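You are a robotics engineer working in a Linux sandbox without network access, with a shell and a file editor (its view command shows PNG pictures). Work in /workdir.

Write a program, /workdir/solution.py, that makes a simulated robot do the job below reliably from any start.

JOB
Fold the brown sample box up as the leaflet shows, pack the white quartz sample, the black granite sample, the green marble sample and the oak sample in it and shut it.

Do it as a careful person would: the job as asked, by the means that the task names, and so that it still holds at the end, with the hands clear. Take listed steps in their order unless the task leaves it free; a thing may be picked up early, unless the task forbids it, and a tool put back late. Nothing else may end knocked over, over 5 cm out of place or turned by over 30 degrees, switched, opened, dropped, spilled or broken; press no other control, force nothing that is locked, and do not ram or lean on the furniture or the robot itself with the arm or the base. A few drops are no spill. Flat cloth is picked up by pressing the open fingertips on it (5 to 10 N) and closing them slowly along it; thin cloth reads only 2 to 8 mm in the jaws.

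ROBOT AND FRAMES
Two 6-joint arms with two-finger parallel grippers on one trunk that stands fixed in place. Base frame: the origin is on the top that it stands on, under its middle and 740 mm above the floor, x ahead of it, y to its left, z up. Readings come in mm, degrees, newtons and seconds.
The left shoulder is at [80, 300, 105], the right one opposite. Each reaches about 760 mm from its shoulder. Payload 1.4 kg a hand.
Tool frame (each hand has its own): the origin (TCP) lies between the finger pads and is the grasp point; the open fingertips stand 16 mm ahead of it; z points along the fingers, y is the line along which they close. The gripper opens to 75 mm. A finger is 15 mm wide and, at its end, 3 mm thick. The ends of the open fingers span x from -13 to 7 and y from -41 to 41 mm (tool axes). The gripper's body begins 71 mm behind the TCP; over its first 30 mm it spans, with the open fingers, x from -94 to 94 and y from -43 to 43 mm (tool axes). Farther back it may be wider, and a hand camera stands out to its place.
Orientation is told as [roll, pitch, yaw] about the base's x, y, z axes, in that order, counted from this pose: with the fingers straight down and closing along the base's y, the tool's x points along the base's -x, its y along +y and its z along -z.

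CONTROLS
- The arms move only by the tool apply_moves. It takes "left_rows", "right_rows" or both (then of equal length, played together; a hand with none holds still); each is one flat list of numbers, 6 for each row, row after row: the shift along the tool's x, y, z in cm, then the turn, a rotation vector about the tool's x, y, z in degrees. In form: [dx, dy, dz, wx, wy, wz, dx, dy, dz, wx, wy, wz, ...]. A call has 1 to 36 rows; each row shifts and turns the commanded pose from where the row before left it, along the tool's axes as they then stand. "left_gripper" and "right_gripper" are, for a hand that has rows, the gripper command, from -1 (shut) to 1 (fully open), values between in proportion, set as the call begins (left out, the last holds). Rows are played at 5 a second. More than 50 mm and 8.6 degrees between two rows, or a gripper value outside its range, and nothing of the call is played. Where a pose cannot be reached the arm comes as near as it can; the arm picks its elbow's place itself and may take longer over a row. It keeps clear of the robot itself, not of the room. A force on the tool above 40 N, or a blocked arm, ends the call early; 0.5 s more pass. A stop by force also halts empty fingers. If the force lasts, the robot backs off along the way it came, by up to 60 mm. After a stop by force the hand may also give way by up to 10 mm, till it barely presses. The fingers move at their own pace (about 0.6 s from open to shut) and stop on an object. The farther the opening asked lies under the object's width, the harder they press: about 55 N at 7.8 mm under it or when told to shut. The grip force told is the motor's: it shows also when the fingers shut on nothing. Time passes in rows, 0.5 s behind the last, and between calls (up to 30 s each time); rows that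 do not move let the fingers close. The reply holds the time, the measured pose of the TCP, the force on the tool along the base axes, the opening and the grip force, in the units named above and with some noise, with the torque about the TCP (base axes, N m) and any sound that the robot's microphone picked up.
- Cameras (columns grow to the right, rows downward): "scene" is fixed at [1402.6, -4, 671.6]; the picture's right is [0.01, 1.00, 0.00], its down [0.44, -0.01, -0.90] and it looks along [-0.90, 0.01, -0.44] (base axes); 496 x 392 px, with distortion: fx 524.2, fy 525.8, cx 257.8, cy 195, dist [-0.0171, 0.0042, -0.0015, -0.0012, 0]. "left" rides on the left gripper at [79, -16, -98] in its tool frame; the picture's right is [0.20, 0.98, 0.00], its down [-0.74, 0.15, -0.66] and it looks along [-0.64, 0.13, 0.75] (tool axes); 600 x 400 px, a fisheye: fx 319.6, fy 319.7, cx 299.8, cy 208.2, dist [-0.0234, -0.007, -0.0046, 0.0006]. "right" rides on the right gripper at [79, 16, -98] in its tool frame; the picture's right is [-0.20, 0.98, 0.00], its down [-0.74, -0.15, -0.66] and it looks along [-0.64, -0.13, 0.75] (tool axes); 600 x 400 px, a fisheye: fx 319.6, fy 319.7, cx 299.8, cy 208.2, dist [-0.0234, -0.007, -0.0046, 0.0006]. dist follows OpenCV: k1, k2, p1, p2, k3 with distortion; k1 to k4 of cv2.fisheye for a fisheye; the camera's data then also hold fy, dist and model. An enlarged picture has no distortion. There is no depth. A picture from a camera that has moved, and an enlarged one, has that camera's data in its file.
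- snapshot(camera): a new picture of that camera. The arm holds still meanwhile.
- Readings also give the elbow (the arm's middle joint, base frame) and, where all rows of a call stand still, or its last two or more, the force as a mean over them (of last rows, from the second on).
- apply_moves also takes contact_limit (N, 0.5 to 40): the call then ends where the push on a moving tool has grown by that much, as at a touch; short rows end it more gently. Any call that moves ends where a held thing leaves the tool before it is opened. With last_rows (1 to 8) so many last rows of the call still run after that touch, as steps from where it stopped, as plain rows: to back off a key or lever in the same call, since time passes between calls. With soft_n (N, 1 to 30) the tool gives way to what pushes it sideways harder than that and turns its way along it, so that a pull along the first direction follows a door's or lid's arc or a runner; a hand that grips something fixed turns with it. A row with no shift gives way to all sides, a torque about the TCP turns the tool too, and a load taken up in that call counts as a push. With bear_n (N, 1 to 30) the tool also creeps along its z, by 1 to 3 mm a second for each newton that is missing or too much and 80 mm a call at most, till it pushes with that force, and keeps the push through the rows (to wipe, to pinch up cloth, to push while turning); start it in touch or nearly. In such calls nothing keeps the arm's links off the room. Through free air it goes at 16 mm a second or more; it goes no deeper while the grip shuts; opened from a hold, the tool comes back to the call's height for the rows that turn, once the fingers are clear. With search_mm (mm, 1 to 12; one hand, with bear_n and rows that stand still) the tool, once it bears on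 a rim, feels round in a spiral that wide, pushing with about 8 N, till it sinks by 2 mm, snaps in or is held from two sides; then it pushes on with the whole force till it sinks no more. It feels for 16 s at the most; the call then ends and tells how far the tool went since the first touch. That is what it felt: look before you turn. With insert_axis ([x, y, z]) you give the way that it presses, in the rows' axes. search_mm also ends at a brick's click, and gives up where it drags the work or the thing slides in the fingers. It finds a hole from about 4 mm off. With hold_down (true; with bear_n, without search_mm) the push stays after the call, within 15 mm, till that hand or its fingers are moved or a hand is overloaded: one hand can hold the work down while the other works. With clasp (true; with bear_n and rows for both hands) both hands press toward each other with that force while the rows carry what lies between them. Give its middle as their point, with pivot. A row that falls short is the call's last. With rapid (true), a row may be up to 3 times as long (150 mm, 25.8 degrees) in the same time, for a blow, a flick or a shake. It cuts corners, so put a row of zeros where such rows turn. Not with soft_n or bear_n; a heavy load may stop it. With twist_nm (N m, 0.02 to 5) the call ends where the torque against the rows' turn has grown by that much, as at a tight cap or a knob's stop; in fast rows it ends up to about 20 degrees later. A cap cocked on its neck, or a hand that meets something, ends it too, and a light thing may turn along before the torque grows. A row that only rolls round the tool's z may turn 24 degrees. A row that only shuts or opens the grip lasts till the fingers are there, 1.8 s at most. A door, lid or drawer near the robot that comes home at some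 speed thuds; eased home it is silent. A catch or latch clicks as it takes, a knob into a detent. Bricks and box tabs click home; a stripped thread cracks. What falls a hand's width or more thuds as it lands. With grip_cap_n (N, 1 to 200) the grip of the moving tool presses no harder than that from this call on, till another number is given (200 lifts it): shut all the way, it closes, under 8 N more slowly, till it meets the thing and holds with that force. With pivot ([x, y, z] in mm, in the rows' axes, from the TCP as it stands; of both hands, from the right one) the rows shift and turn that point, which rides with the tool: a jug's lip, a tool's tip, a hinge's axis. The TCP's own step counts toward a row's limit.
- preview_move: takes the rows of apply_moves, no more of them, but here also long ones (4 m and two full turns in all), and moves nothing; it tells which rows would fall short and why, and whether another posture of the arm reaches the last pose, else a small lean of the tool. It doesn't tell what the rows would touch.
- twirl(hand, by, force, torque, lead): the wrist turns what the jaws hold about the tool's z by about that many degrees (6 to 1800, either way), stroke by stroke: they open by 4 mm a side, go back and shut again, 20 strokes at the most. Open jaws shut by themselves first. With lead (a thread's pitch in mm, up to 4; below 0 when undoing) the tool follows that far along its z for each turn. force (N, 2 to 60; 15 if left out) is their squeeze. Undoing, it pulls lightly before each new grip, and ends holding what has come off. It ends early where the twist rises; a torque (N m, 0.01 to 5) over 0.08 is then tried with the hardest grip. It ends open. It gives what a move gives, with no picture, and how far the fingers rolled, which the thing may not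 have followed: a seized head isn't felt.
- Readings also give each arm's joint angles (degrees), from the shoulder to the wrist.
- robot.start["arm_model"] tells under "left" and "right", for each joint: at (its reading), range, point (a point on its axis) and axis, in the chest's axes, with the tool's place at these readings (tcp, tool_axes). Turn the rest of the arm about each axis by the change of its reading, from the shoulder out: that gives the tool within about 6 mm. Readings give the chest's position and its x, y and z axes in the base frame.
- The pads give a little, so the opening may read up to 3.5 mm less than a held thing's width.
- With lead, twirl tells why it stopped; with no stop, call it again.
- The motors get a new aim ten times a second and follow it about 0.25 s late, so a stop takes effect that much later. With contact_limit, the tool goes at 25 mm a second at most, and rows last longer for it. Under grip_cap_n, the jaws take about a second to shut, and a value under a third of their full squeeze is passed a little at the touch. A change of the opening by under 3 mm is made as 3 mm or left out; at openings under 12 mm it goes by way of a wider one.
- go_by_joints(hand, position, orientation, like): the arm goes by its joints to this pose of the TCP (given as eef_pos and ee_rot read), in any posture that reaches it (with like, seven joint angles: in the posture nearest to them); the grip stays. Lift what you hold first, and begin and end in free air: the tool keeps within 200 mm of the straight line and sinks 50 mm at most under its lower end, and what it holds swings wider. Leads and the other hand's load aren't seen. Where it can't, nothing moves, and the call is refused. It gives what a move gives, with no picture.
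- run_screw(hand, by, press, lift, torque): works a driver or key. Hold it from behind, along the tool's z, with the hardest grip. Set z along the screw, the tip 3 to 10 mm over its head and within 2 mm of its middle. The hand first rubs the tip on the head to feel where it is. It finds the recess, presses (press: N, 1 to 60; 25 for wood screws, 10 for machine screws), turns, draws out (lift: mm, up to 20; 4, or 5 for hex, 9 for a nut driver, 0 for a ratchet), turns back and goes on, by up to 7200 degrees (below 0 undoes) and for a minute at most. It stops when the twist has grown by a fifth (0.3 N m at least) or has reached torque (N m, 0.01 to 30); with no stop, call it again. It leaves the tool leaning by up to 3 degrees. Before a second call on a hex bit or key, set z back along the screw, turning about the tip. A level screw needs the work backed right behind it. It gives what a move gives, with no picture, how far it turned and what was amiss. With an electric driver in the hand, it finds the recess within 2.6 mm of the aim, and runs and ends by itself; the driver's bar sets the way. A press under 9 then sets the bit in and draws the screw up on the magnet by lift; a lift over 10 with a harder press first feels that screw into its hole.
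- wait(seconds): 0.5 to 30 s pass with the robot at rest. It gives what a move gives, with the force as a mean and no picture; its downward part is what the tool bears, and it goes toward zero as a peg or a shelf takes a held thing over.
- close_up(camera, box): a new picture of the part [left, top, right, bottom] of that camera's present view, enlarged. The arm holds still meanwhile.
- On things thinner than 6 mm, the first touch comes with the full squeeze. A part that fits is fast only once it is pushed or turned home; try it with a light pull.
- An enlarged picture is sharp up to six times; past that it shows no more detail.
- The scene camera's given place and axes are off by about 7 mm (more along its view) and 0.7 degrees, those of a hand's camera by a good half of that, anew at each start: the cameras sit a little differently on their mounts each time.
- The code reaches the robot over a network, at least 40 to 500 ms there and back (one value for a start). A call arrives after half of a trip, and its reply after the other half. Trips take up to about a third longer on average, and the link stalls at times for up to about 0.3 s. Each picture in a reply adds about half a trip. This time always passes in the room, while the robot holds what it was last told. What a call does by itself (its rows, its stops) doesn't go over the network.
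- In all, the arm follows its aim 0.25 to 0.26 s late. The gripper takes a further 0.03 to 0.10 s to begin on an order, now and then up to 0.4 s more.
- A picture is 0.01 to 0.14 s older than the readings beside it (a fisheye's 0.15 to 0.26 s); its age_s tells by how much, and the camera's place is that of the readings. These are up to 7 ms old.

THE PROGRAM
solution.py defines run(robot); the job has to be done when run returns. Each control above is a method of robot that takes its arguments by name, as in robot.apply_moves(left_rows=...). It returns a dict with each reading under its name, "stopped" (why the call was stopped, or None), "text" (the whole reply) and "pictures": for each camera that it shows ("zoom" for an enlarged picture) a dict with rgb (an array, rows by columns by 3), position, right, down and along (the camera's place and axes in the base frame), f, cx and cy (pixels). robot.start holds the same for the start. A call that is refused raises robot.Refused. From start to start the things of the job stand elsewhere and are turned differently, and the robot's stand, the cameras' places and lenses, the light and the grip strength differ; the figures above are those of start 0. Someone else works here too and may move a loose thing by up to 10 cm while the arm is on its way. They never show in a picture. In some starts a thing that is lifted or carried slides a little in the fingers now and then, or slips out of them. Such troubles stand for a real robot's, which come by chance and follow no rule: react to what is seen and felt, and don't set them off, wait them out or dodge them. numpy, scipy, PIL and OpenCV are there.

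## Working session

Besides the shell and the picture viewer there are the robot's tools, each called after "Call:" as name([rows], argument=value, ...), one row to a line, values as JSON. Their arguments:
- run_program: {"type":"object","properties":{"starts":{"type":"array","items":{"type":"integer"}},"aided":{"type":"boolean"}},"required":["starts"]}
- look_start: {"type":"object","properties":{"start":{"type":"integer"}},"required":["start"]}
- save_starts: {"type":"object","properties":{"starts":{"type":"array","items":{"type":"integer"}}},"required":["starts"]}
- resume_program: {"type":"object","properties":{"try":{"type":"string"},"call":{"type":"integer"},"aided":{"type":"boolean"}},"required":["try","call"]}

Start 0 reads:
time_s: 0.0
left_eef_pos: [396.8, 296.8, 113.2]
left_ee_rot: [-0.2, 1.4, 0.0]
left_wrist_force: [0.2, 0.2, -0.4]
left_ft_torque: [-0.03, -0.02, 0.0]
left_opening: 75.2
left_finger_force: 0.1
left_joint angles: [0.4, 25.7, 0.0, 75.9, 79.8, 89.8, 0.4]
left_elbow: [194.0, 299.0, 343.0]
right_eef_pos: [398.0, -297.4, 119.9]
right_ee_rot: [0.1, 1.6, 0.0]
right_wrist_force: [0.4, 1.5, -0.2]
right_ft_torque: [0.01, 0.01, -0.01]
right_opening: 75.2
right_finger_force: 0.1
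right_joint angles: [0.3, 26.4, 0.0, 73.4, 81.8, 89.9, 0.4]
right_elbow: [197.0, -299.0, 340.9]
chest position: [-0.0, 0.0, 105.1]
chest axes: [[1.0, 0.0, 0.0], [0.0, 1.0, 0.0], [0.0, 0.0, 1.0]]
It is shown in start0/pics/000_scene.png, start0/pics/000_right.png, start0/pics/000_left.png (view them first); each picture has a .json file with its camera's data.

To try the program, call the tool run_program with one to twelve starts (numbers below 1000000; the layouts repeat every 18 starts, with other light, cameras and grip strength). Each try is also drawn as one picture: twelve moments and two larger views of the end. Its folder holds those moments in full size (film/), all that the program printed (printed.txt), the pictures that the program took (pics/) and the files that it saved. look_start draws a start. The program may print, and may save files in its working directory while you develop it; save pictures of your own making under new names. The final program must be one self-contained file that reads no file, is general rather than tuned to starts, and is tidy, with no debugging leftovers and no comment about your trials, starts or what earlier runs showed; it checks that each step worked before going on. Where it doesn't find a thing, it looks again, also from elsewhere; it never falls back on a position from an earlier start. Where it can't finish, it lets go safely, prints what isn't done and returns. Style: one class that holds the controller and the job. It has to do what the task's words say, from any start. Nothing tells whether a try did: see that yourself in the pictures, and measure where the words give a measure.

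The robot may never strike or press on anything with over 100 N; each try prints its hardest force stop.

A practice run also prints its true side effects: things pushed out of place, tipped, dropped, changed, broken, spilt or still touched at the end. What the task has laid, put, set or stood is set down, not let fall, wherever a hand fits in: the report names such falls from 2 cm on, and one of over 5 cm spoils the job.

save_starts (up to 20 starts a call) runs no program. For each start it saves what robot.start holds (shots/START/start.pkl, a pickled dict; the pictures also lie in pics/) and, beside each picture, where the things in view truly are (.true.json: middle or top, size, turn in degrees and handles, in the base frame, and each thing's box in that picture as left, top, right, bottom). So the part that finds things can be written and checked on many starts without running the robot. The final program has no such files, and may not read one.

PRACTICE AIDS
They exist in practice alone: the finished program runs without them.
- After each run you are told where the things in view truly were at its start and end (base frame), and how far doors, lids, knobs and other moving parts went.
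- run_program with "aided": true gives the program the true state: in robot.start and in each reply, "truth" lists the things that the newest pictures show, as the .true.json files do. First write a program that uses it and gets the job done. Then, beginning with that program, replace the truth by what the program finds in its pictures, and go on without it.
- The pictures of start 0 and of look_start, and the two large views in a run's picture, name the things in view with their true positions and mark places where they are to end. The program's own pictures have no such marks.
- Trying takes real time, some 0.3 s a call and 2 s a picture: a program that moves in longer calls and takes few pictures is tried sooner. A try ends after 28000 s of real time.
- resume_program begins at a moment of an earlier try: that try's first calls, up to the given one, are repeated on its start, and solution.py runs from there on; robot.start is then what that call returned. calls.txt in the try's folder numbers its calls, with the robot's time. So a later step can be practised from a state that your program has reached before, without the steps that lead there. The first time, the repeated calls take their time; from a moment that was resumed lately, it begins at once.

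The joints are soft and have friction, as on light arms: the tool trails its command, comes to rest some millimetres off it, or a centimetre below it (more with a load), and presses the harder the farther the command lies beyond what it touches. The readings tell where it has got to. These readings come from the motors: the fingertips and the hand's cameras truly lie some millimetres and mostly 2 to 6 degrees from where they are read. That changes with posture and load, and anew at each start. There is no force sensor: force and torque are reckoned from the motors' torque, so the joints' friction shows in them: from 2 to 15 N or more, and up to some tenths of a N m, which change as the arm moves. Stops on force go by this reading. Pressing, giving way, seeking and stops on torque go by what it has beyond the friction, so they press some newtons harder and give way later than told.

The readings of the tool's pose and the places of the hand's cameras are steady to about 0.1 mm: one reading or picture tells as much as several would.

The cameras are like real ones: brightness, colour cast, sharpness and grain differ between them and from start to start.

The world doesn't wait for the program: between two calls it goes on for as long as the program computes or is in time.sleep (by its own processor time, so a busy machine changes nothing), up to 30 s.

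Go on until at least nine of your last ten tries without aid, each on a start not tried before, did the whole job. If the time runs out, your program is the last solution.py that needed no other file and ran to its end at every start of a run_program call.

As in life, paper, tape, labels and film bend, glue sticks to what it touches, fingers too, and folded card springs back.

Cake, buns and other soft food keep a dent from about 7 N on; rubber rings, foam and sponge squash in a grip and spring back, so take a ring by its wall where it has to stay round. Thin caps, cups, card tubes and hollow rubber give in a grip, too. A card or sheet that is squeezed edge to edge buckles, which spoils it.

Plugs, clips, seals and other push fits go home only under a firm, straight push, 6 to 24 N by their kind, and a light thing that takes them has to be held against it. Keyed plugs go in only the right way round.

```bash
cd /workdir; ls -laR . | head -50; nproc; free -g; python3 -c "import cv2, scipy, numpy; print(cv2.__version__, scipy.__version__, numpy.__version__)"; cat start0/pics/*.json
```

```text
.:
total 16
drwxr-xr-x  4 agent agent 4096 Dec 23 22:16 .
drwxr-xr-x 22 root  root  4096 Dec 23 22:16 ..
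drwxr-xr-x  2 agent agent 4096 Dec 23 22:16 pics
drwxr-xr-x  3 agent agent 4096 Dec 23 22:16 start0

./pics:
total 8
drwxr-xr-x 2 agent agent 4096 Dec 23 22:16 .
drwxr-xr-x 4 agent agent 4096 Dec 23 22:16 ..

./start0:
total 12
drwxr-xr-x 3 agent agent 4096 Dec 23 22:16 .
drwxr-xr-x 4 agent agent 4096 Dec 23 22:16 ..
drwxr-xr-x 2 agent agent 4096 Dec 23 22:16 pics

./start0/pics:
total 1052
drwxr-xr-x 2 agent agent   4096 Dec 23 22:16 .
drwxr-xr-x 3 agent agent   4096 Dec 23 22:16 ..
-rw-r--r-- 1 agent agent    272 Jan  1  1970 000_left.json
-rw-r--r-- 1 agent agent 371156 Jan  1  1970 000_left.png
-rw-r--r-- 1 agent agent    275 Jan  1  1970 000_right.json
-rw-r--r-- 1 agent agent 330038 Jan  1  1970 000_right.png
-rw-r--r-- 1 agent agent    272 Jan  1  1970 000_scene.json
-rw-r--r-- 1 agent agent 351925 Jan  1  1970 000_scene.png
2
               total        used        free      shared  buff/cache   available
Mem:               3           0           3           0           0           3
Swap:              0           0           0
4.12.0 1.16.1 2.3.5
{"position": [319.9, 281.4, 213.8], "right": [-0.2035, 0.9791, 0.0007], "down": [0.7537, 0.1562, 0.6384], "along": [0.6249, 0.1304, -0.7697], "f": 319.6, "cx": 299.8, "cy": 208.2, "fy": 319.7, "dist": [-0.0234, -0.007, -0.0046, 0.0006], "model": "fisheye", "age_s": 0.213}{"position": [323.2, -281.2, 219.9], "right": [0.2031, 0.9791, -0.0041], "down": [0.7567, -0.1543, 0.6352], "along": [0.6214, -0.1321, -0.7722], "f": 319.6, "cx": 299.8, "cy": 208.2, "fy": 319.7, "dist": [-0.0234, -0.007, -0.0046, 0.0006], "model": "fisheye", "age_s": 0.192}{"position": [1402.6, -4.0, 671.6], "right": [0.0113, 0.9999, 0.0], "down": [0.441, -0.005, -0.8975], "along": [-0.8974, 0.0101, -0.4411], "f": 524.2, "cx": 257.8, "cy": 195.0, "fy":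 525.8, "dist": [-0.0171, 0.0042, -0.0015, -0.0012, 0], "model": "radial", "age_s": 0.025}
```

View /workdir/start0/pics/000_scene.png

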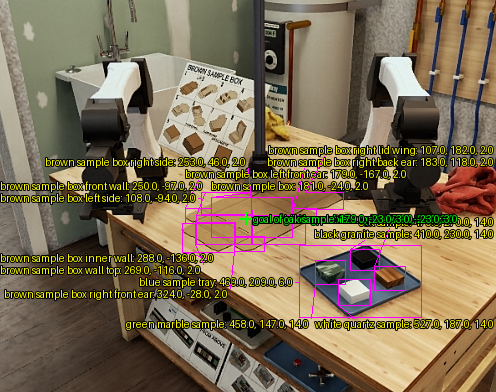

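View /workdir/start0/pics/000_right.png

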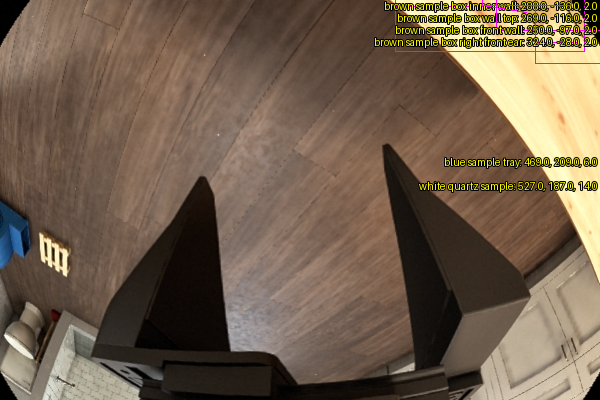

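View /workdir/start0/pics/000_left.png

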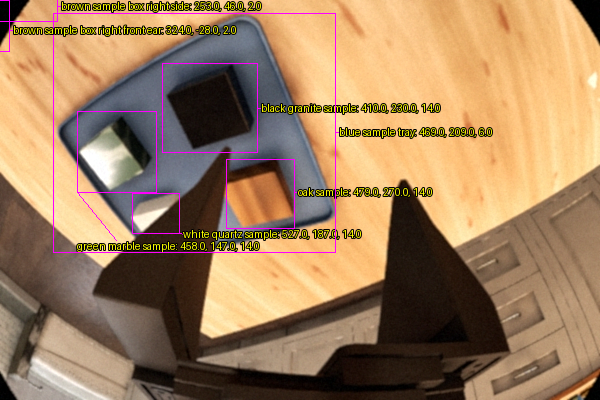

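Call:
save_starts(starts=[0,1,2,3,4,5,6,7,8,9,10,11,12,13,14,15,16,17])

```text
shots/0: start.pkl, pics/000_scene.true.json, pics/000_right.true.json, pics/000_left.true.json
shots/1: start.pkl, pics/000_scene.true.json, pics/000_right.true.json, pics/000_left.true.json
shots/2: start.pkl, pics/000_scene.true.json, pics/000_right.true.json, pics/000_left.true.json
shots/3: start.pkl, pics/000_scene.true.json, pics/000_right.true.json, pics/000_left.true.json
shots/4: start.pkl, pics/000_scene.true.json, pics/000_right.true.json, pics/000_left.true.json
shots/5: start.pkl, pics/000_scene.true.json, pics/000_right.true.json, pics/000_left.true.json
shots/6: start.pkl, pics/000_scene.true.json, pics/000_right.true.json, pics/000_left.true.json
shots/7: start.pkl, pics/000_scene.true.json, pics/000_right.true.json, pics/000_left.true.json
shots/8: start.pkl, pics/000_scene.true.json, pics/000_right.true.json, pics/000_left.true.json
shots/9: start.pkl, pics/000_scene.true.json, pics/000_right.true.json, pics/000_left.true.json
shots/10: start.pkl, pics/000_scene.true.json, pics/000_right.true.json, pics/000_left.true.json
shots/11: start.pkl, pics/000_scene.true.json, pics/000_right.true.json, pics/000_left.true.json
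shots/12: start.pkl, pics/000_scene.true.json, pics/000_right.true.json, pics/000_left.true.json
shots/13: start.pkl, pics/000_scene.true.json, pics/000_right.true.json, pics/000_left.true.json
shots/14: start.pkl, pics/000_scene.true.json, pics/000_right.true.json, pics/000_left.true.json
shots/15: start.pkl, pics/000_scene.true.json, pics/000_right.true.json, pics/000_left.true.json
shots/16: start.pkl, pics/000_scene.true.json, pics/000_right.true.json, pics/000_left.true.json
shots/17: start.pkl, pics/000_scene.true.json, pics/000_right.true.json, pics/000_left.true.json
```

```bash
cd /workdir; ls -R shots/0; python3 -c "
import json,pickle
d=json.load(open('shots/0/pics/000_scene.true.json'))
print(type(d))
for t in (d if isinstance(d,list) else d.items()): print(t)
s=pickle.load(open('shots/0/start.pkl','rb'))
for k,v in s.items():
    if k!='pictures': print(k,':',v)
for k,v in s['pictures'].items():
    print(k,{a:(b if a!='rgb' else b.shape) for a,b in v.items()})
"
```

```text
shots/0:
pics
start.pkl

shots/0/pics:
000_left.json
000_left.png
000_left.true.json
000_right.json
000_right.png
000_right.true.json
000_scene.json
000_scene.png
000_scene.true.json
<class 'dict'>
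('time_s', 0.0)
('things', [{'name': 'brown sample box', 'centre': [181.0, -24.0, 2.0], 'size': [153.0, 153.0, 3.0], 'yaw': 44.0, 'tilt': 0, 'foot_top_z': [0.0, 3.0], 'box': [211, 197, 292, 237]}, {'name': 'white quartz sample', 'centre': [527.0, 187.0, 14.0], 'size': [45.0, 45.0, 20.0], 'yaw': -154.0, 'tilt': 0, 'foot_top_z': [4.0, 24.0], 'box': [338, 279, 370, 305]}, {'name': 'brown sample box inside', 'top': [179.0, -23.0, 3.0], 'size': [126.0, 116.0], 'yaw': 44.0}, {'name': 'black granite sample', 'centre': [410.0, 230.0, 14.0], 'size': [45.0, 45.0, 20.0], 'yaw': -154.0, 'tilt': 0, 'foot_top_z': [4.0, 24.0], 'box': [350, 249, 379, 270]}, {'name': 'green marble sample', 'centre': [458.0, 147.0, 14.0], 'size': [45.0, 45.0, 20.0], 'yaw': -146.0, 'tilt': 0, 'foot_top_z': [4.0, 24.0], 'box': [315, 260, 345, 284]}, {'name': 'oak sample', 'centre': [479.0, 270.0, 14.0], 'size': [45.0, 45.0, 19.0], 'yaw': -153.0, 'tilt': 0, 'foot_top_z': [4.0, 23.0], 'box': [374, 266, 405, 290]}, {'name': 'blue sample tray', 'centre': [469.0, 209.0, 6.0], 'size': [180.0, 200.0, 11.0], 'yaw': -150.0, 'tilt': 0, 'foot_top_z': [0.0, 11.0], 'box': [299, 245, 421, 317]}, {'name': 'brown sample box inner wall', 'centre': [288.0, -136.0, 2.0], 'handles': [[299.0, -147.0, 2.0]], 'moves': 'turns', 'axis': [-0.72, -0.69, 0.0], 'pivot': [272.0, -119.0, 2.0], 'now': 0.0, 'shut_open': [90.0, 0.0], 'box': [182, 223, 234, 252]}, {'name': 'brown sample box wall top', 'centre': [269.0, -116.0, 2.0], 'moves': 'turns', 'axis': [-0.72, -0.69, 0.0], 'pivot': [267.0, -114.0, 2.0], 'now': -0.0, 'shut_open': [90.0, 0.0], 'box': [195, 222, 235, 244]}, {'name': 'brown sample box front wall', 'centre': [250.0, -97.0, 2.0], 'moves': 'turns', 'axis': [-0.72, -0.69, 0.0], 'pivot': [234.0, -79.0, 2.0], 'now': -0.0, 'shut_open':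 [90.0, 0.0], 'box': [196, 215, 251, 244]}, {'name': 'brown sample box left front ear', 'centre': [179.0, -167.0, 2.0], 'handles': [[202.0, -177.0, 2.0]], 'moves': 'turns', 'axis': [-0.72, -0.69, 0.0], 'pivot': [158.0, -147.0, 2.0], 'now': -0.0, 'shut_open': [90.0, 0.0], 'box': [185, 208, 211, 223]}, {'name': 'brown sample box right back ear', 'centre': [183.0, 118.0, 2.0], 'handles': [[166.0, 130.0, 2.0]], 'moves': 'turns', 'axis': [0.72, 0.69, 0.0], 'pivot': [203.0, 99.0, 2.0], 'now': 0.0, 'shut_open': [90.0, 0.0], 'box': [293, 208, 316, 222]}, {'name': 'brown sample box right front ear', 'centre': [324.0, -28.0, 2.0], 'handles': [[337.0, -47.0, 2.0]], 'moves': 'turns', 'axis': [-0.72, -0.69, 0.0], 'pivot': [304.0, -6.0, 2.0], 'now': -0.0, 'shut_open': [90.0, 0.0], 'box': [234, 236, 264, 251]}, {'name': 'brown sample box right side', 'centre': [253.0, 46.0, 2.0], 'moves': 'turns', 'axis': [0.69, -0.72, 0.0], 'pivot': [236.0, 29.0, 2.0], 'now': -0.0, 'shut_open': [90.0, 0.0], 'box': [252, 215, 305, 244]}, {'name': 'brown sample box right lid wing', 'centre': [107.0, 182.0, 2.0], 'handles': [[110.0, 200.0, 2.0]], 'moves': 'turns', 'axis': [0.69, -0.72, 0.0], 'pivot': [96.0, 167.0, 2.0], 'now': 0.0, 'shut_open': [90.0, 0.0], 'box': [305, 192, 343, 209]}, {'name': 'brown sample box left side', 'centre': [108.0, -94.0, 2.0], 'moves': 'turns', 'axis': [-0.69, 0.72, 0.0], 'pivot': [125.0, -77.0, 2.0], 'now': -0.0, 'shut_open': [90.0, 0.0], 'box': [201, 192, 251, 214]}])
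stopped : None
text : time_s: 0.0
left_eef_pos: [396.8, 296.8, 113.2]
left_ee_rot: [-0.2, 1.4, 0.0]
left_wrist_force: [0.2, 0.2, -0.4]
left_ft_torque: [-0.03, -0.02, 0.0]
left_opening: 75.2
left_finger_force: 0.1
left_joint angles: [0.4, 25.7, 0.0, 75.9, 79.8, 89.8, 0.4]
left_elbow: [194.0, 299.0, 343.0]
right_eef_pos: [398.0, -297.4, 119.9]
right_ee_rot: [0.1, 1.6, 0.0]
right_wrist_force: [0.4, 1.5, -0.2]
right_ft_torque: [0.01, 0.01, -0.01]
right_opening: 75.2
right_finger_force: 0.1
right_joint angles: [0.3, 26.4, 0.0, 73.4, 81.8, 89.9, 0.4]
right_elbow: [197.0, -299.0, 340.9]
chest position: [-0.0, 0.0, 105.1]
chest axes: [[1.0, 0.0, 0.0], [0.0, 1.0, 0.0], [0.0, 0.0, 1.0]]
time_s : 0.0
left_eef_pos : [396.8, 296.8, 113.2]
left_ee_rot : [-0.2, 1.4, 0.0]
left_wrist_force : [0.2, 0.2, -0.4]
left_ft_torque : [-0.03, -0.02, 0.0]
left_opening : 75.2
left_finger_force : 0.1
left_joint angles : [0.4, 25.7, 0.0, 75.9, 79.8, 89.8, 0.4]
left_elbow : [194.0, 299.0, 343.0]
right_eef_pos : [398.0, -297.4, 119.9]
right_ee_rot : [0.1, 1.6, 0.0]
right_wrist_force : [0.4, 1.5, -0.2]
right_ft_torque : [0.01, 0.01, -0.01]
right_opening : 75.2
right_finger_force : 0.1
right_joint angles : [0.3, 26.4, 0.0, 73.4, 81.8, 89.9, 0.4]
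right_elbow : [197.0, -299.0, 340.9]
chest position : [-0.0, 0.0, 105.1]
chest axes : [[1.0, 0.0, 0.0], [0.0, 1.0, 0.0], [0.0, 0.0, 1.0]]
arm_model : {'left': {'at': [0.38, 25.69, 0.0, 75.94, 79.76, 89.78, 0.41], 'range': [[-148.0, 173.0], [-88.0, 118.0], [0.0, 0.0], [2.0, 175.0], [-88.0, 88.0], [2.0, 178.0], [-118.0, 118.0]], 'point': [[60.0, 300.0, -40.9], [80.0, 299.8, 0.0], [80.0, 299.8, 0.0], [194.4, 299.1, 237.9], [446.5, 297.4, 247.3], [484.2, 297.2, 172.4], [443.9, 297.3, 138.1]], 'axis': [[0.0, 0.0, -1.0], [0.0066, 1.0, 0.0], [0.0, 0.0, 0.0], [0.0066, 1.0, 0.0], [0.0066, 1.0, 0.0], [0.9997, -0.0066, -0.0241], [0.0242, 0.0037, 0.9997]], 'slides': [False, False, False, False, False, False, False], 'tcp': [396.7, 296.8, 8.2], 'tool_axes': [[-0.9997, -0.0005, 0.0242], [-0.0006, 1.0, -0.0037], [-0.0242, -0.0037, -0.9997]]}, 'right': {'at': [0.35, 26.42, 0.0, 73.38, 81.85, 89.86, 0.37], 'range': [[-148.0, 173.0], [-88.0, 118.0], [0.0, 0.0], [2.0, 175.0], [-88.0, 88.0], [2.0, 178.0], [-118.0, 118.0]], 'point': [[60.0, -300.0, -40.9], [80.0, -299.9, 0.0], [80.0, -299.9, 0.0], [197.5, -299.1, 236.5], [449.1, -297.6, 253.9], [486.4, -297.4, 178.8], [445.9, -297.6, 144.7]], 'axis': [[0.0, 0.0, 1.0], [-0.0061, 1.0, 0.0], [0.0, 0.0, 0.0], [-0.0061, 1.0, 0.0], [-0.0061, 1.0, 0.0], [-0.9996, -0.0061, 0.0287], [-0.0287, 0.0022, -0.9996]], 'slides': [False, False, False, False, False, False, False], 'tcp': [398.2, -297.3, 15.0], 'tool_axes': [[-0.9996, 0.0004, 0.0287], [0.0004, 1.0, 0.0022], [-0.0287, 0.0022, -0.9996]]}}
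scene {'position': array([1402.6,   -4. ,  671.6]), 'right': array([0.0113, 0.9999, 0.    ]), 'down': array([ 0.441 , -0.005 , -0.8975]), 'along': array([-0.8974,  0.0101, -0.4411]), 'f': 524.2, 'cx': 257.8, 'cy': 195.0, 'fy': 525.8, 'dist': array([-0.0171,  0.0042, -0.0015, -0.0012,  0.    ]), 'model': 'radial', 'age_s': 0.025, 'rgb': (392, 496, 3)}
right {'position': array([ 323.2, -281.2,  219.9]), 'right': array([ 0.2031,  0.9791, -0.0041]), 'down': array([ 0.7567, -0.1543,  0.6352]), 'along': array([ 0.6214, -0.1321, -0.7722]), 'f': 319.6, 'cx': 299.8, 'cy': 208.2, 'fy': 319.7, 'dist': array([-0.0234, -0.007 , -0.0046,  0.0006]), 'model': 'fisheye', 'age_s': 0.192, 'rgb': (400, 600, 3)}
left {'position': array([319.9, 281.4, 213.8]), 'right': array([-2.035e-01,  9.791e-01,  7.000e-04]), 'down': array([0.7537, 0.1562, 0.6384]), 'along': array([ 0.6249,  0.1304, -0.7697]), 'f': 319.6, 'cx': 299.8, 'cy': 208.2, 'fy': 319.7, 'dist': array([-0.0234, -0.007 , -0.0046,  0.0006]), 'model': 'fisheye', 'age_s': 0.213, 'rgb': (400, 600, 3)}
```

```bash
cd /workdir; python3 -c "
import pickle,numpy as np
from PIL import Image
ims=[pickle.load(open(f'shots/{i}/start.pkl','rb'))['pictures']['scene']['rgb'] for i in range(18)]
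print([i.shape for i in ims])
for k in range(2):
    rows=[np.hstack(ims[k*9+r*3:k*9+r*3+3]) for r in range(3)]
    Image.fromarray(np.vstack(rows)).save(f'pics/all{k}.png')
"
```

```text
[(392, 496, 3), (392, 496, 3), (392, 496, 3), (392, 496, 3), (392, 496, 3), (392, 496, 3), (392, 496, 3), (392, 496, 3), (392, 496, 3), (392, 496, 3), (392, 496, 3), (392, 496, 3), (392, 496, 3), (392, 496, 3), (392, 496, 3), (392, 496, 3), (392, 496, 3), (392, 496, 3)]
```

View /workdir/pics/all0.png

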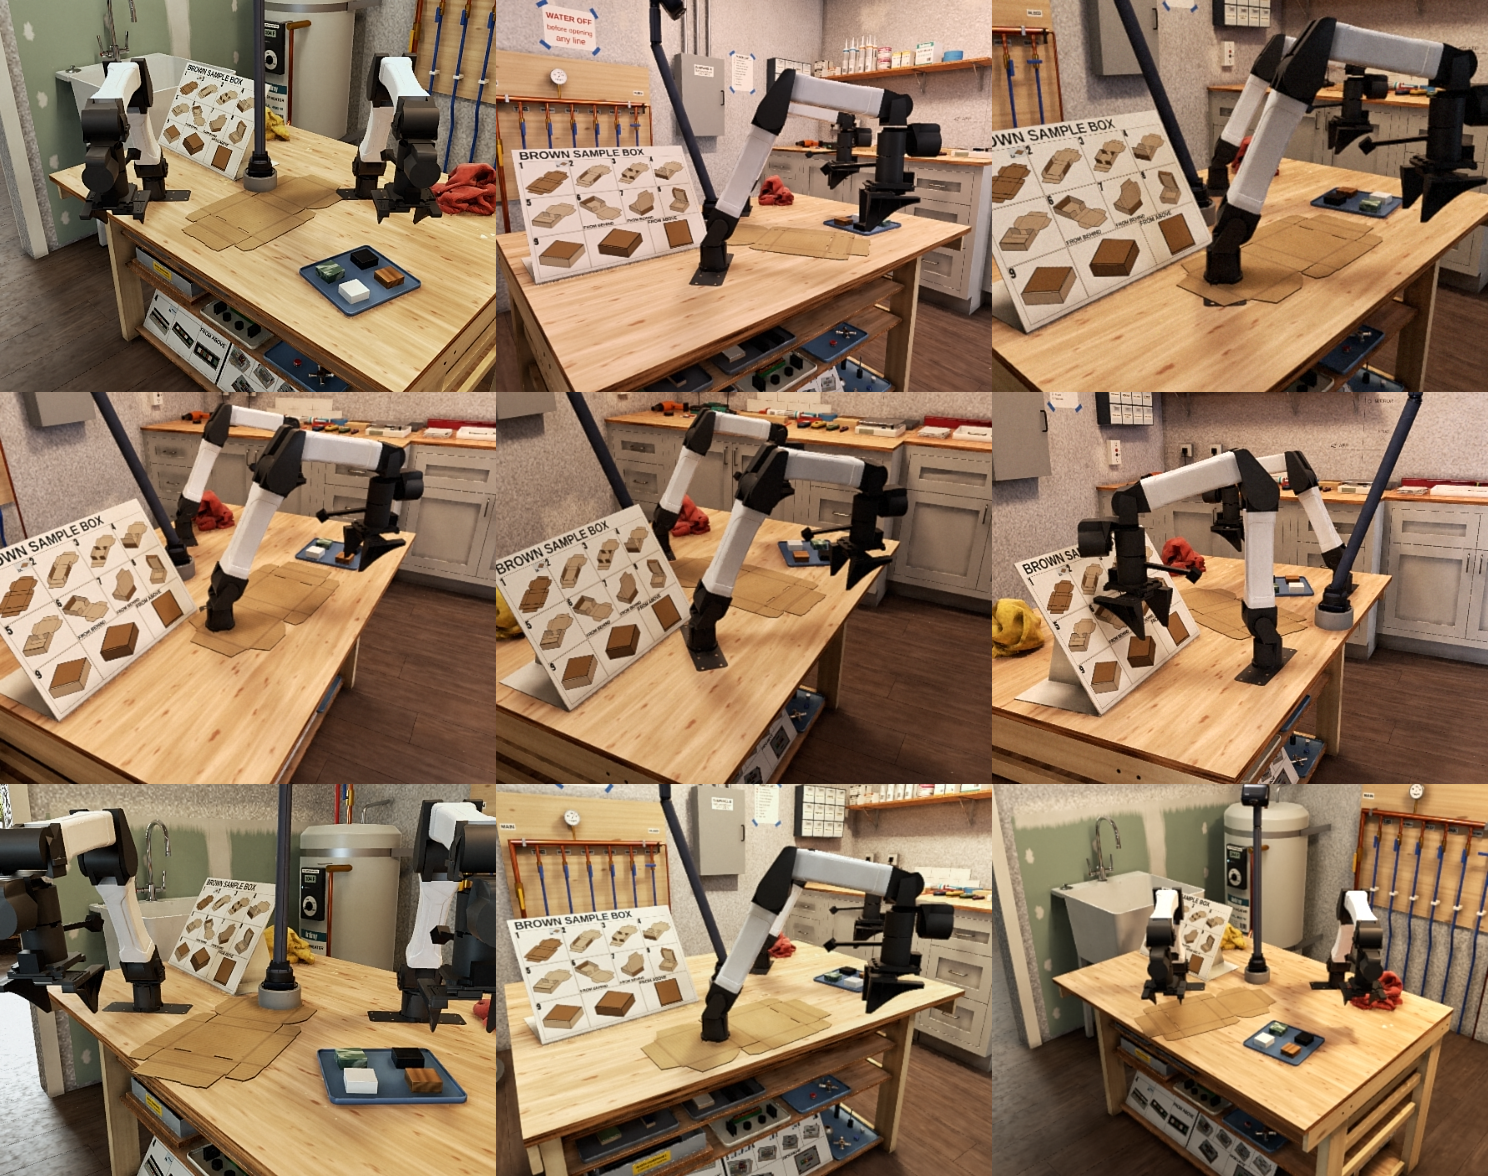

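View /workdir/pics/all1.png

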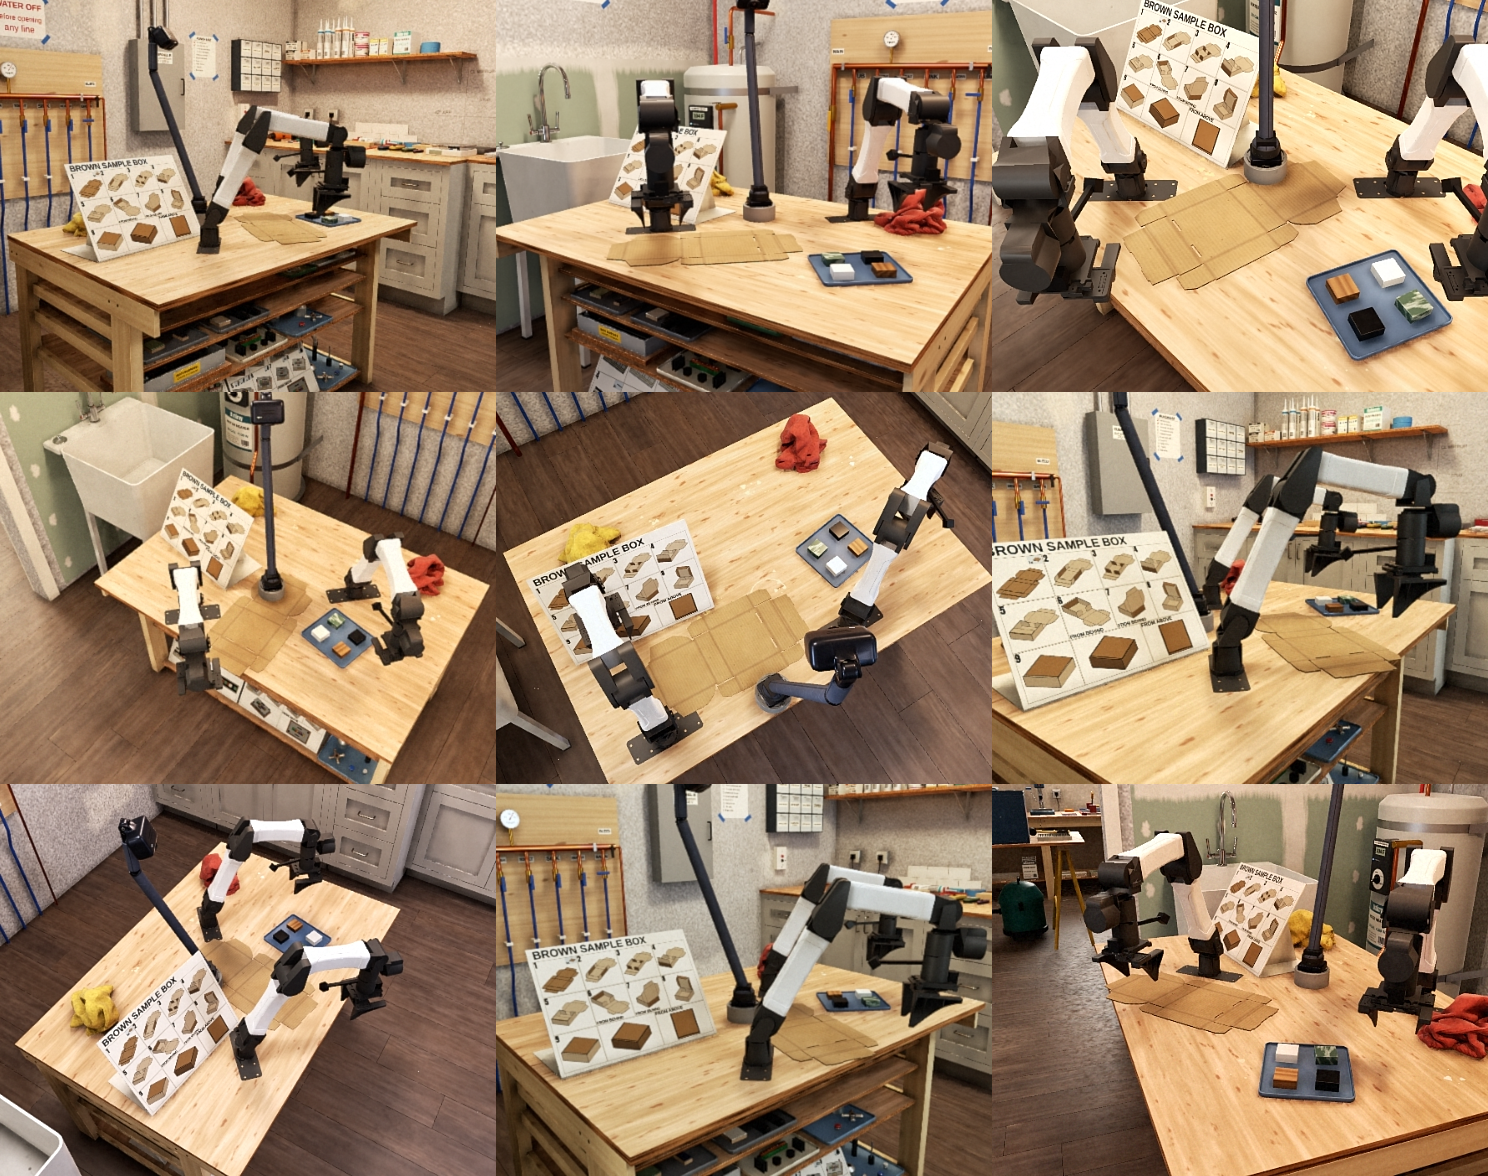

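```bash
cd /workdir; python3 -c "
import json,pickle,numpy as np
for i in range(18):
    th={}
    for c in ['scene','left','right']:
        for t in json.load(open(f'shots/{i}/pics/000_{c}.true.json'))['things']: th[t['name']]=t
    s=pickle.load(open(f'shots/{i}/start.pkl','rb'))
    print('---',i,'cam',s['pictures']['scene']['position'],s['pictures']['scene']['f'],'L',s['left_eef_pos'],'R',s['right_eef_pos'])
    for n,t in th.items():
        if 'moves' in t: continue
        print('   ',n,t.get('centre',t.get('top')),t['size'],t['yaw'])
    print('   ',[n.replace('brown sample box ','') for n,t in th.items() if 'moves' in t])
"
cat > solution.py <<'E'
import numpy as np
def run(robot):
    for b in ([0,120,130,230],[90,110,220,220],[0,190,130,300],[90,180,220,290],[0,240,130,350], [0,110,230,345]):
        r=robot.close_up(camera='scene',box=b)
        print(r['text'], {k:(v if k!='rgb' else v.shape) for k,v in r['pictures']['zoom'].items()})
E
```

```text
--- 0 cam [1402.6   -4.   671.6] 524.2 L [396.8, 296.8, 113.2] R [398.0, -297.4, 119.9]
    brown sample box [181.0, -24.0, 2.0] [153.0, 153.0, 3.0] 44.0
    white quartz sample [527.0, 187.0, 14.0] [45.0, 45.0, 20.0] -154.0
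    brown sample box inside [179.0, -23.0, 3.0] [126.0, 116.0] 44.0
    black granite sample [410.0, 230.0, 14.0] [45.0, 45.0, 20.0] -154.0
    green marble sample [458.0, 147.0, 14.0] [45.0, 45.0, 20.0] -146.0
    oak sample [479.0, 270.0, 14.0] [45.0, 45.0, 19.0] -153.0
    blue sample tray [469.0, 209.0, 6.0] [180.0, 200.0, 11.0] -150.0
    ['inner wall', 'wall top', 'front wall', 'left front ear', 'right back ear', 'right front ear', 'right side', 'right lid wing', 'left side']
--- 1 cam [  214.9 -1093.8   319.7] 365.5 L [396.5, 297.4, 114.8] R [396.4, -297.0, 122.2]
    brown sample box [280.0, -74.0, 2.0] [153.0, 153.0, 3.0] 75.0
    white quartz sample [493.0, 182.0, 14.0] [45.0, 45.0, 20.0] -52.0
    brown sample box inside [279.0, -74.0, 3.0] [126.0, 116.0] 75.0
    black granite sample [474.0, 59.0, 14.0] [45.0, 45.0, 20.0] -52.0
    green marble sample [546.0, 123.0, 14.0] [45.0, 45.0, 20.0] -44.0
    oak sample [421.0, 118.0, 14.0] [45.0, 45.0, 19.0] -51.0
    blue sample tray [484.0, 120.0, 6.0] [180.0, 200.0, 11.0] -48.0Traceback (most recent call last):
  File "<string>", line 11, in <module>
    print('   ',n,t.get('centre',t.get('top')),t['size'],t['yaw'])
                                               ~^^^^^^^^
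KeyError: 'size'
```

Call:
run_program(starts=[14], aided=true)

```text
start 14: the program ran to its end; ended at 1 s after 6 calls; force stops 0; side effects: none; picture: runs/002_start14/film.png
truly, at the start (base frame, mm): brown sample box middle [303.0, -185.0, 2.0], turned 10.0 degrees; white quartz sample middle [422.0, 214.0, 14.0], turned -1.0 degrees; brown sample box inside top [302.0, -183.0, 3.0], turned 10.0 degrees; black granite sample middle [507.0, 122.0, 14.0], turned -1.0 degrees; green marble sample middle [502.0, 218.0, 14.0], turned 7.0 degrees; oak sample middle [427.0, 118.0, 14.0], turned 0.0 degrees; brown sample box right front ear middle [419.0, -268.0, 2.0], turned to -0.0 degrees (shut 90.0, open 0.0); brown sample box wall top middle [325.0, -311.0, 2.0], turned to -0.0 degrees (shut 90.0, open 0.0); brown sample box front wall middle [320.0, -284.0, 2.0], turned to -0.0 degrees (shut 90.0, open 0.0); brown sample box inner wall middle [329.0, -338.0, 2.0], turned to -0.0 degrees (shut 90.0, open 0.0); blue sample tray middle [465.0, 168.0, 6.0], turned 3.0 degrees; brown sample box right side middle [402.0, -167.0, 2.0], turned to -0.0 degrees (shut 90.0, open 0.0); brown sample box left front ear middle [221.0, -303.0, 2.0], turned to -0.0 degrees (shut 90.0, open 0.0); brown sample box left side middle [203.0, -202.0, 2.0], turned to -0.0 degrees (shut 90.0, open 0.0); brown sample box right back ear middle [384.0, -69.0, 2.0], turned to 0.0 degrees (shut 90.0, open 0.0); brown sample box lid flap middle [253.0, 98.0, 2.0], turned to 0.0 degrees (shut 90.0, open 0.0)
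truly, at the end (base frame, mm): brown sample box middle [303.0, -185.0, 2.0], turned 10.0 degrees; white quartz sample middle [422.0, 214.0, 14.0], turned -1.0 degrees; brown sample box inside top [302.0, -183.0, 3.0], turned 10.0 degrees; black granite sample middle [507.0, 122.0, 14.0], turned -1.0 degrees; green marble sample middle [502.0, 218.0, 14.0], turned 7.0 degrees; oak sample middle [427.0, 118.0, 14.0], turned 0.0 degrees; brown sample box right front ear middle [419.0, -268.0, 2.0], turned to -0.0 degrees (shut 90.0, open 0.0); brown sample box wall top middle [325.0, -311.0, 2.0], turned to -0.0 degrees (shut 90.0, open 0.0); brown sample box front wall middle [320.0, -284.0, 2.0], turned to -0.0 degrees (shut 90.0, open 0.0); brown sample box inner wall middle [329.0, -338.0, 2.0], turned to -0.0 degrees (shut 90.0, open 0.0); blue sample tray middle [465.0, 168.0, 6.0], turned 3.0 degrees; brown sample box right side middle [402.0, -167.0, 2.0], turned to -0.0 degrees (shut 90.0, open 0.0); brown sample box left front ear middle [221.0, -303.0, 2.0], turned to -0.0 degrees (shut 90.0, open 0.0); brown sample box left side middle [203.0, -202.0, 2.0], turned to -0.0 degrees (shut 90.0, open 0.0); brown sample box right back ear middle [384.0, -69.0, 2.0], turned to 0.0 degrees (shut 90.0, open 0.0); brown sample box lid flap middle [253.0, 98.0, 2.0], turned to 0.0 degrees (shut 90.0, open 0.0)
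truly, parts that move: brown sample box right front ear turns from 90 (shut) to 0 (open) degrees: -0 at the start, -0 to -0 on the way, -0 at the end; brown sample box wall top turns from 90 (shut) to 0 (open) degrees: -0 at the start, -0 to -0 on the way, -0 at the end; brown sample box front wall turns from 90 (shut) to 0 (open) degrees: -0 at the start, -0 to -0 on the way, -0 at the end; brown sample box inner wall turns from 90 (shut) to 0 (open) degrees: -0 at the start, -0 to -0 on the way, -0 at the end; brown sample box right side turns from 90 (shut) to 0 (open) degrees: -0 at the start, -0 to -0 on the way, -0 at the end; brown sample box left front ear turns from 90 (shut) to 0 (open) degrees: -0 at the start, -0 to -0 on the way, -0 at the end; brown sample box left side turns from 90 (shut) to 0 (open) degrees: -0 at the start, -0 to -0 on the way, -0 at the end; brown sample box right back ear turns from 90 (shut) to 0 (open) degrees: 0 at the start, 0 to 0 on the way, 0 at the end
3.52 times; it has an f, cx and cy of its own {'position': array([  -12. , -1136. ,   341.6]), 'right': array([ 0.9906, -0.1369,  0.    ]), 'down': array([-0.0268, -0.194 , -0.9806]), 'along': array([ 0.1342,  0.9714, -0.1959]), 'f': 1532.3, 'cx': 919.6, 'cy': 263.4, 'age_s': 0.115, 'rgb': (388, 496, 3)}
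3.53 times; it has an f, cx and cy of its own {'position': array([  -12. , -1136. ,   341.6]), 'right': array([ 0.9906, -0.1369,  0.    ]), 'down': array([-0.0268, -0.194 , -0.9806]), 'along': array([ 0.1342,  0.9714, -0.1959]), 'f': 1535.8, 'cx': 611.2, 'cy': 299.2, 'age_s': 0.111, 'rgb': (388, 496, 3)}
3.51 times; it has an f, cx and cy of its own {'position': array([  -12. , -1136. ,   341.6]), 'right': array([ 0.9906, -0.1369,  0.    ]), 'down': array([-0.0268, -0.194 , -0.9806]), 'along': array([ 0.1342,  0.9714, -0.1959]), 'f': 1527.7, 'cx': 916.8, 'cy': 17.2, 'age_s': 0.104, 'rgb': (388, 496, 3)}
3.52 times; it has an f, cx and cy of its own {'position': array([  -12. , -1136. ,   341.6]), 'right': array([ 0.9906, -0.1369,  0.    ]), 'down': array([-0.0268, -0.194 , -0.9806]), 'along': array([ 0.1342,  0.9714, -0.1959]), 'f': 1532.3, 'cx': 610.8, 'cy': 52.7, 'age_s': 0.1, 'rgb': (388, 496, 3)}
3.50 times; it has an f, cx and cy of its own {'position': array([  -12. , -1136. ,   341.6]), 'right': array([ 0.9906, -0.1369,  0.    ]), 'down': array([-0.0268, -0.194 , -0.9806]), 'along': array([ 0.1342,  0.9714, -0.1959]), 'f': 1521.9, 'cx': 913.3, 'cy': -157.6, 'age_s': 0.12, 'rgb': (388, 496, 3)}
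1.65 times; it has an f, cx and cy of its own {'position': array([  -12. , -1136. ,   341.6]), 'right': array([ 0.9906, -0.1369,  0.    ]), 'down': array([-0.0268, -0.194 , -0.9806]), 'along': array([ 0.1342,  0.9714, -0.1959]), 'f': 715.9, 'cx': 429.5, 'cy': 139.6, 'age_s': 0.106, 'rgb': (388, 496, 3)}
```

```bash
cd /workdir; ls -R runs/002_start14 | head -50; python3 -c "
import json,pickle,numpy as np
for i in range(18):
    th={}
    for c in ['scene','left','right']:
        for t in json.load(open(f'shots/{i}/pics/000_{c}.true.json'))['things']: th[t['name']]=t
    s=pickle.load(open(f'shots/{i}/start.pkl','rb'))
    b=th.get('brown sample box');t=th.get('blue sample tray')
    print(i,'cam',s['pictures']['scene']['position'],s['pictures']['scene']['f'],'box',b and (b['centre'],b['yaw'],b['size']),'tray',t and (t['centre'],t['yaw']))
    print('      ',[n.replace('brown sample box ','') for n,t in th.items() if 'sample' not in n or 'box' in n])
"
```

```text
runs/002_start14:
calls.txt
film
film.png
pics
printed.txt
solution.py

runs/002_start14/film:
00_0s.png
01_0s.png
02_0s.png
03_0s.png
04_0s.png
05_0s.png
06_1s.png
07_1s.png
08_1s.png
09_1s.png
10_1s.png
11_1s.png

runs/002_start14/pics:
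000_left.json
000_left.png
000_right.json
000_right.png
000_scene.json
000_scene.png
001_zoom.json
001_zoom.png
002_zoom.json
002_zoom.png
003_zoom.json
003_zoom.png
004_zoom.json
004_zoom.png
005_zoom.json
005_zoom.png
006_zoom.json
006_zoom.png
0 cam [1402.6   -4.   671.6] 524.2 box ([181.0, -24.0, 2.0], 44.0, [153.0, 153.0, 3.0]) tray ([469.0, 209.0, 6.0], -150.0)
       ['brown sample box', 'inside', 'inner wall', 'wall top', 'front wall', 'left front ear', 'right back ear', 'right front ear', 'right side', 'right lid wing', 'left side']
1 cam [  214.9 -1093.8   319.7] 365.5 box ([280.0, -74.0, 2.0], 75.0, [153.0, 153.0, 3.0]) tray ([484.0, 120.0, 6.0], -48.0)
       ['brown sample box', 'inside', 'left front ear', 'inner wall', 'left side', 'wall top', 'front wall', 'red t-shirt', 'left back ear', 'right side', 'right front ear']
2 cam [   44.1 -1093.9   389.9] 491.4 box ([234.0, -144.0, 2.0], 136.0, [153.0, 153.0, 3.0]) tray ([425.0, 118.0, 6.0], -127.0)
       ['brown sample box', 'inside', 'left side', 'left front ear', 'left back ear', 'front wall', 'left lid wing', 'back wall', 'wall top', 'inner wall', 'red t-shirt']
3 cam [  -91.5 -1140.3   546.4] 426.8 box ([250.0, -185.0, 2.0], 131.0, [153.0, 153.0, 3.0]) tray None
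       ['brown sample box', 'inside', 'left side', 'left front ear', 'left back ear', 'front wall', 'wall top', 'inner wall', 'back wall', 'red t-shirt', 'left lid wing', 'right side']
4 cam [ -146.7 -1295.8   634.2] 524.2 box ([270.0, -59.0, 2.0], 39.0, [153.0, 153.0, 3.0]) tray ([511.0, 129.0, 6.0], -11.0)
       ['brown sample box', 'inside', 'inner wall', 'wall top', 'left front ear', 'front wall', 'right front ear', 'right lid wing', 'right back ear', 'left side', 'red t-shirt']
5 cam [-341.7 1254.4  469.4] 524.2 box ([244.0, 43.0, 2.0], -115.0, [153.0, 153.0, 3.0]) tray ([247.0, -258.0, 6.0], 28.0)
       ['brown sample box', 'box leaflet', 'right lid wing', 'right back ear', 'lid flap', 'lid', 'red t-shirt', 'left front ear', 'back wall', 'right side', 'left side']
6 cam [1086.5   95.1  355. ] 486.5 box ([239.0, -90.0, 2.0], 73.0, [153.0, 153.0, 3.0]) tray ([354.0, 201.0, 6.0], -172.0)
       ['brown sample box', 'inside', 'left front ear', 'inner wall', 'wall top', 'front wall', 'left side', 'right front ear', 'right side', 'left back ear', 'right back ear']
7 cam [  317.5 -1113.    420.6] 386.1 box ([158.0, -195.0, 2.0], 139.0, [153.0, 153.0, 3.0]) tray ([387.0, 206.0, 6.0], 148.0)
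       ['brown sample box', 'inside', 'left front ear', 'left side', 'left back ear', 'front wall', 'wall top', 'inner wall', 'back wall', 'left lid wing', 'right front ear']
8 cam [1836.3 -106.2  875.9] 524.2 box ([280.0, -238.0, 2.0], 28.0, [153.0, 153.0, 3.0]) tray None
       ['brown sample box', 'inside', 'right front ear', 'front wall', 'wall top', 'inner wall', 'right side', 'left front ear', 'left side', 'right back ear', 'back wall', 'red t-shirt']
9 cam [  174.5 -1917.1   453. ] 524.2 box ([307.0, -93.0, 2.0], 17.0, [153.0, 153.0, 3.0]) tray ([499.0, 82.0, 6.0], -144.0)
       ['brown sample box', 'inside', 'inner wall', 'wall top', 'front wall', 'right front ear', 'left front ear', 'right lid wing', 'lid flap', 'right side', 'red t-shirt']
10 cam [1534.4 -298.8  446.3] 524.2 box ([245.0, -124.0, 2.0], 178.0, [153.0, 153.0, 3.0]) tray ([465.0, 140.0, 6.0], 176.0)
       ['brown sample box', 'inside', 'left lid wing', 'left back ear', 'lid', 'back wall', 'left side', 'lid flap', 'red t-shirt', 'right lid wing', 'right back ear']
11 cam [899.9 -44.2 733.3] 496.2 box ([172.0, -108.0, 2.0], 32.0, [153.0, 153.0, 3.0]) tray ([370.0, 185.0, 6.0], 21.0)
       ['brown sample box', 'inside', 'inner wall', 'wall top', 'right front ear', 'front wall', 'left front ear', 'right side', 'right lid wing', 'right back ear', 'red t-shirt']
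12 cam [1307.5 -275.  1436.4] 524.2 box ([172.0, -105.0, 2.0], 48.0, [153.0, 153.0, 3.0]) tray ([251.0, 188.0, 6.0], 122.0)
       ['brown sample box', 'inside', 'inner wall', 'wall top', 'front wall', 'right front ear', 'left front ear', 'right side', 'left side', 'right back ear', 'right lid wing']
13 cam [-264.9  224.4 1409.4] 524.2 box ([174.0, -13.0, 2.0], -3.0, [153.0, 153.0, 3.0]) tray ([279.0, -409.0, 6.0], 11.0)
       ['brown sample box', 'inside', 'box leaflet', 'right lid wing', 'lid flap', 'lid', 'right back ear', 'left lid wing', 'back wall', 'left back ear', 'right side']
14 cam [  -12.  -1136.    341.6] 435.0 box ([303.0, -185.0, 2.0], 10.0, [153.0, 153.0, 3.0]) tray ([465.0, 168.0, 6.0], 3.0)
       ['brown sample box', 'inside', 'right front ear', 'wall top', 'front wall', 'inner wall', 'right side', 'left front ear', 'left side', 'right back ear', 'lid flap']
15 cam [ -112.2 -1151.6  1465.8] 524.2 box ([192.0, -73.0, 2.0], 35.0, [153.0, 153.0, 3.0]) tray ([369.0, 127.0, 6.0], -147.0)
       ['brown sample box', 'inside', 'inner wall', 'wall top', 'front wall', 'right front ear', 'left front ear', 'right lid wing', 'right back ear', 'right side', 'red t-shirt']
16 cam [  127.2 -1426.5   504. ] 524.2 box ([193.0, -126.0, 2.0], 29.0, [153.0, 153.0, 3.0]) tray ([328.0, 167.0, 6.0], -81.0)
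       ['brown sample box', 'inside', 'inner wall', 'right front ear', 'wall top', 'front wall', 'left front ear', 'right side', 'right lid wing', 'left side', 'right back ear']
17 cam [1356.8  409.7  565.6] 524.2 box ([259.0, -203.0, 2.0], 173.0, [153.0, 153.0, 3.0]) tray ([465.0, 140.0, 6.0], 109.0)
       ['brown sample box', 'inside', 'left back ear', 'left side', 'left lid wing', 'back wall', 'left front ear', 'lid', 'red t-shirt', 'front wall', 'right back ear']
```

```bash
cd /workdir; python3 -c "
import numpy as np
from PIL import Image
ims=[np.array(Image.open(f'runs/002_start14/pics/00{i}_zoom.png').convert('RGB')) for i in range(1,7)]
print([i.shape for i in ims])
Image.fromarray(np.vstack([np.hstack(ims[0:2]),np.hstack(ims[2:4]),np.hstack(ims[4:6])])).save('pics/leaf.png')
"
```

```text
[(388, 496, 3), (388, 496, 3), (388, 496, 3), (388, 496, 3), (388, 496, 3), (388, 496, 3)]
```

View /workdir/pics/leaf.png

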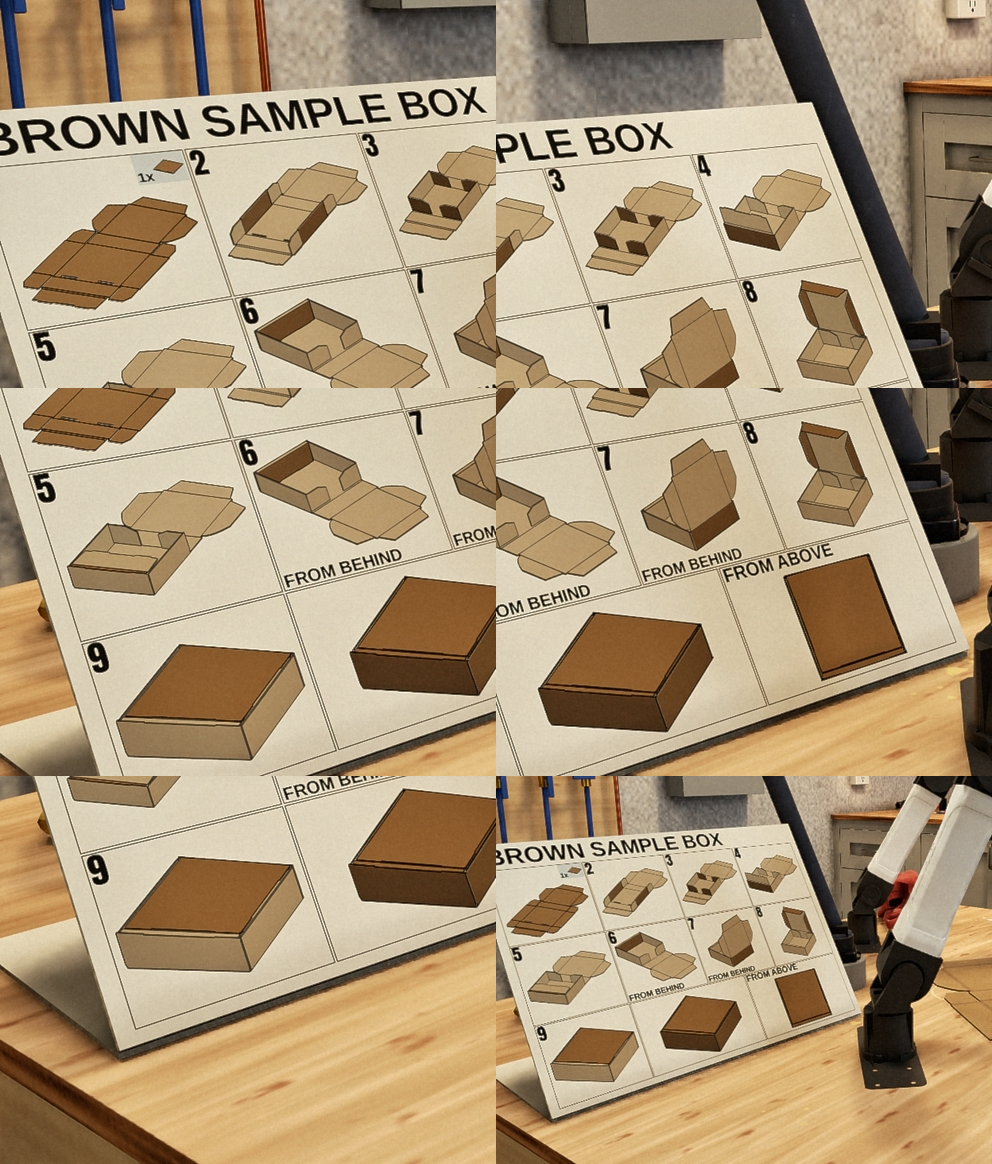

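```bash
cd /workdir; cat > solution.py <<'E'
import numpy as np
def run(robot):
    cam=robot.start['pictures']['scene']['position']
    if cam[1]<-1000:
        boxes=[[0,150,70,205],[40,145,110,200],[85,135,155,190],[125,125,195,180],[5,195,85,255],[55,185,135,245],[100,175,170,230],[135,165,205,220],[15,250,115,325],[85,230,165,290],[140,205,220,265]]
    else:
        boxes=[[130,180,330,340],[140,220,240,330],[220,190,320,300]]
    for b in boxes:
        r=robot.close_up(camera='scene',box=b)
E
```

```text
(no output)
```

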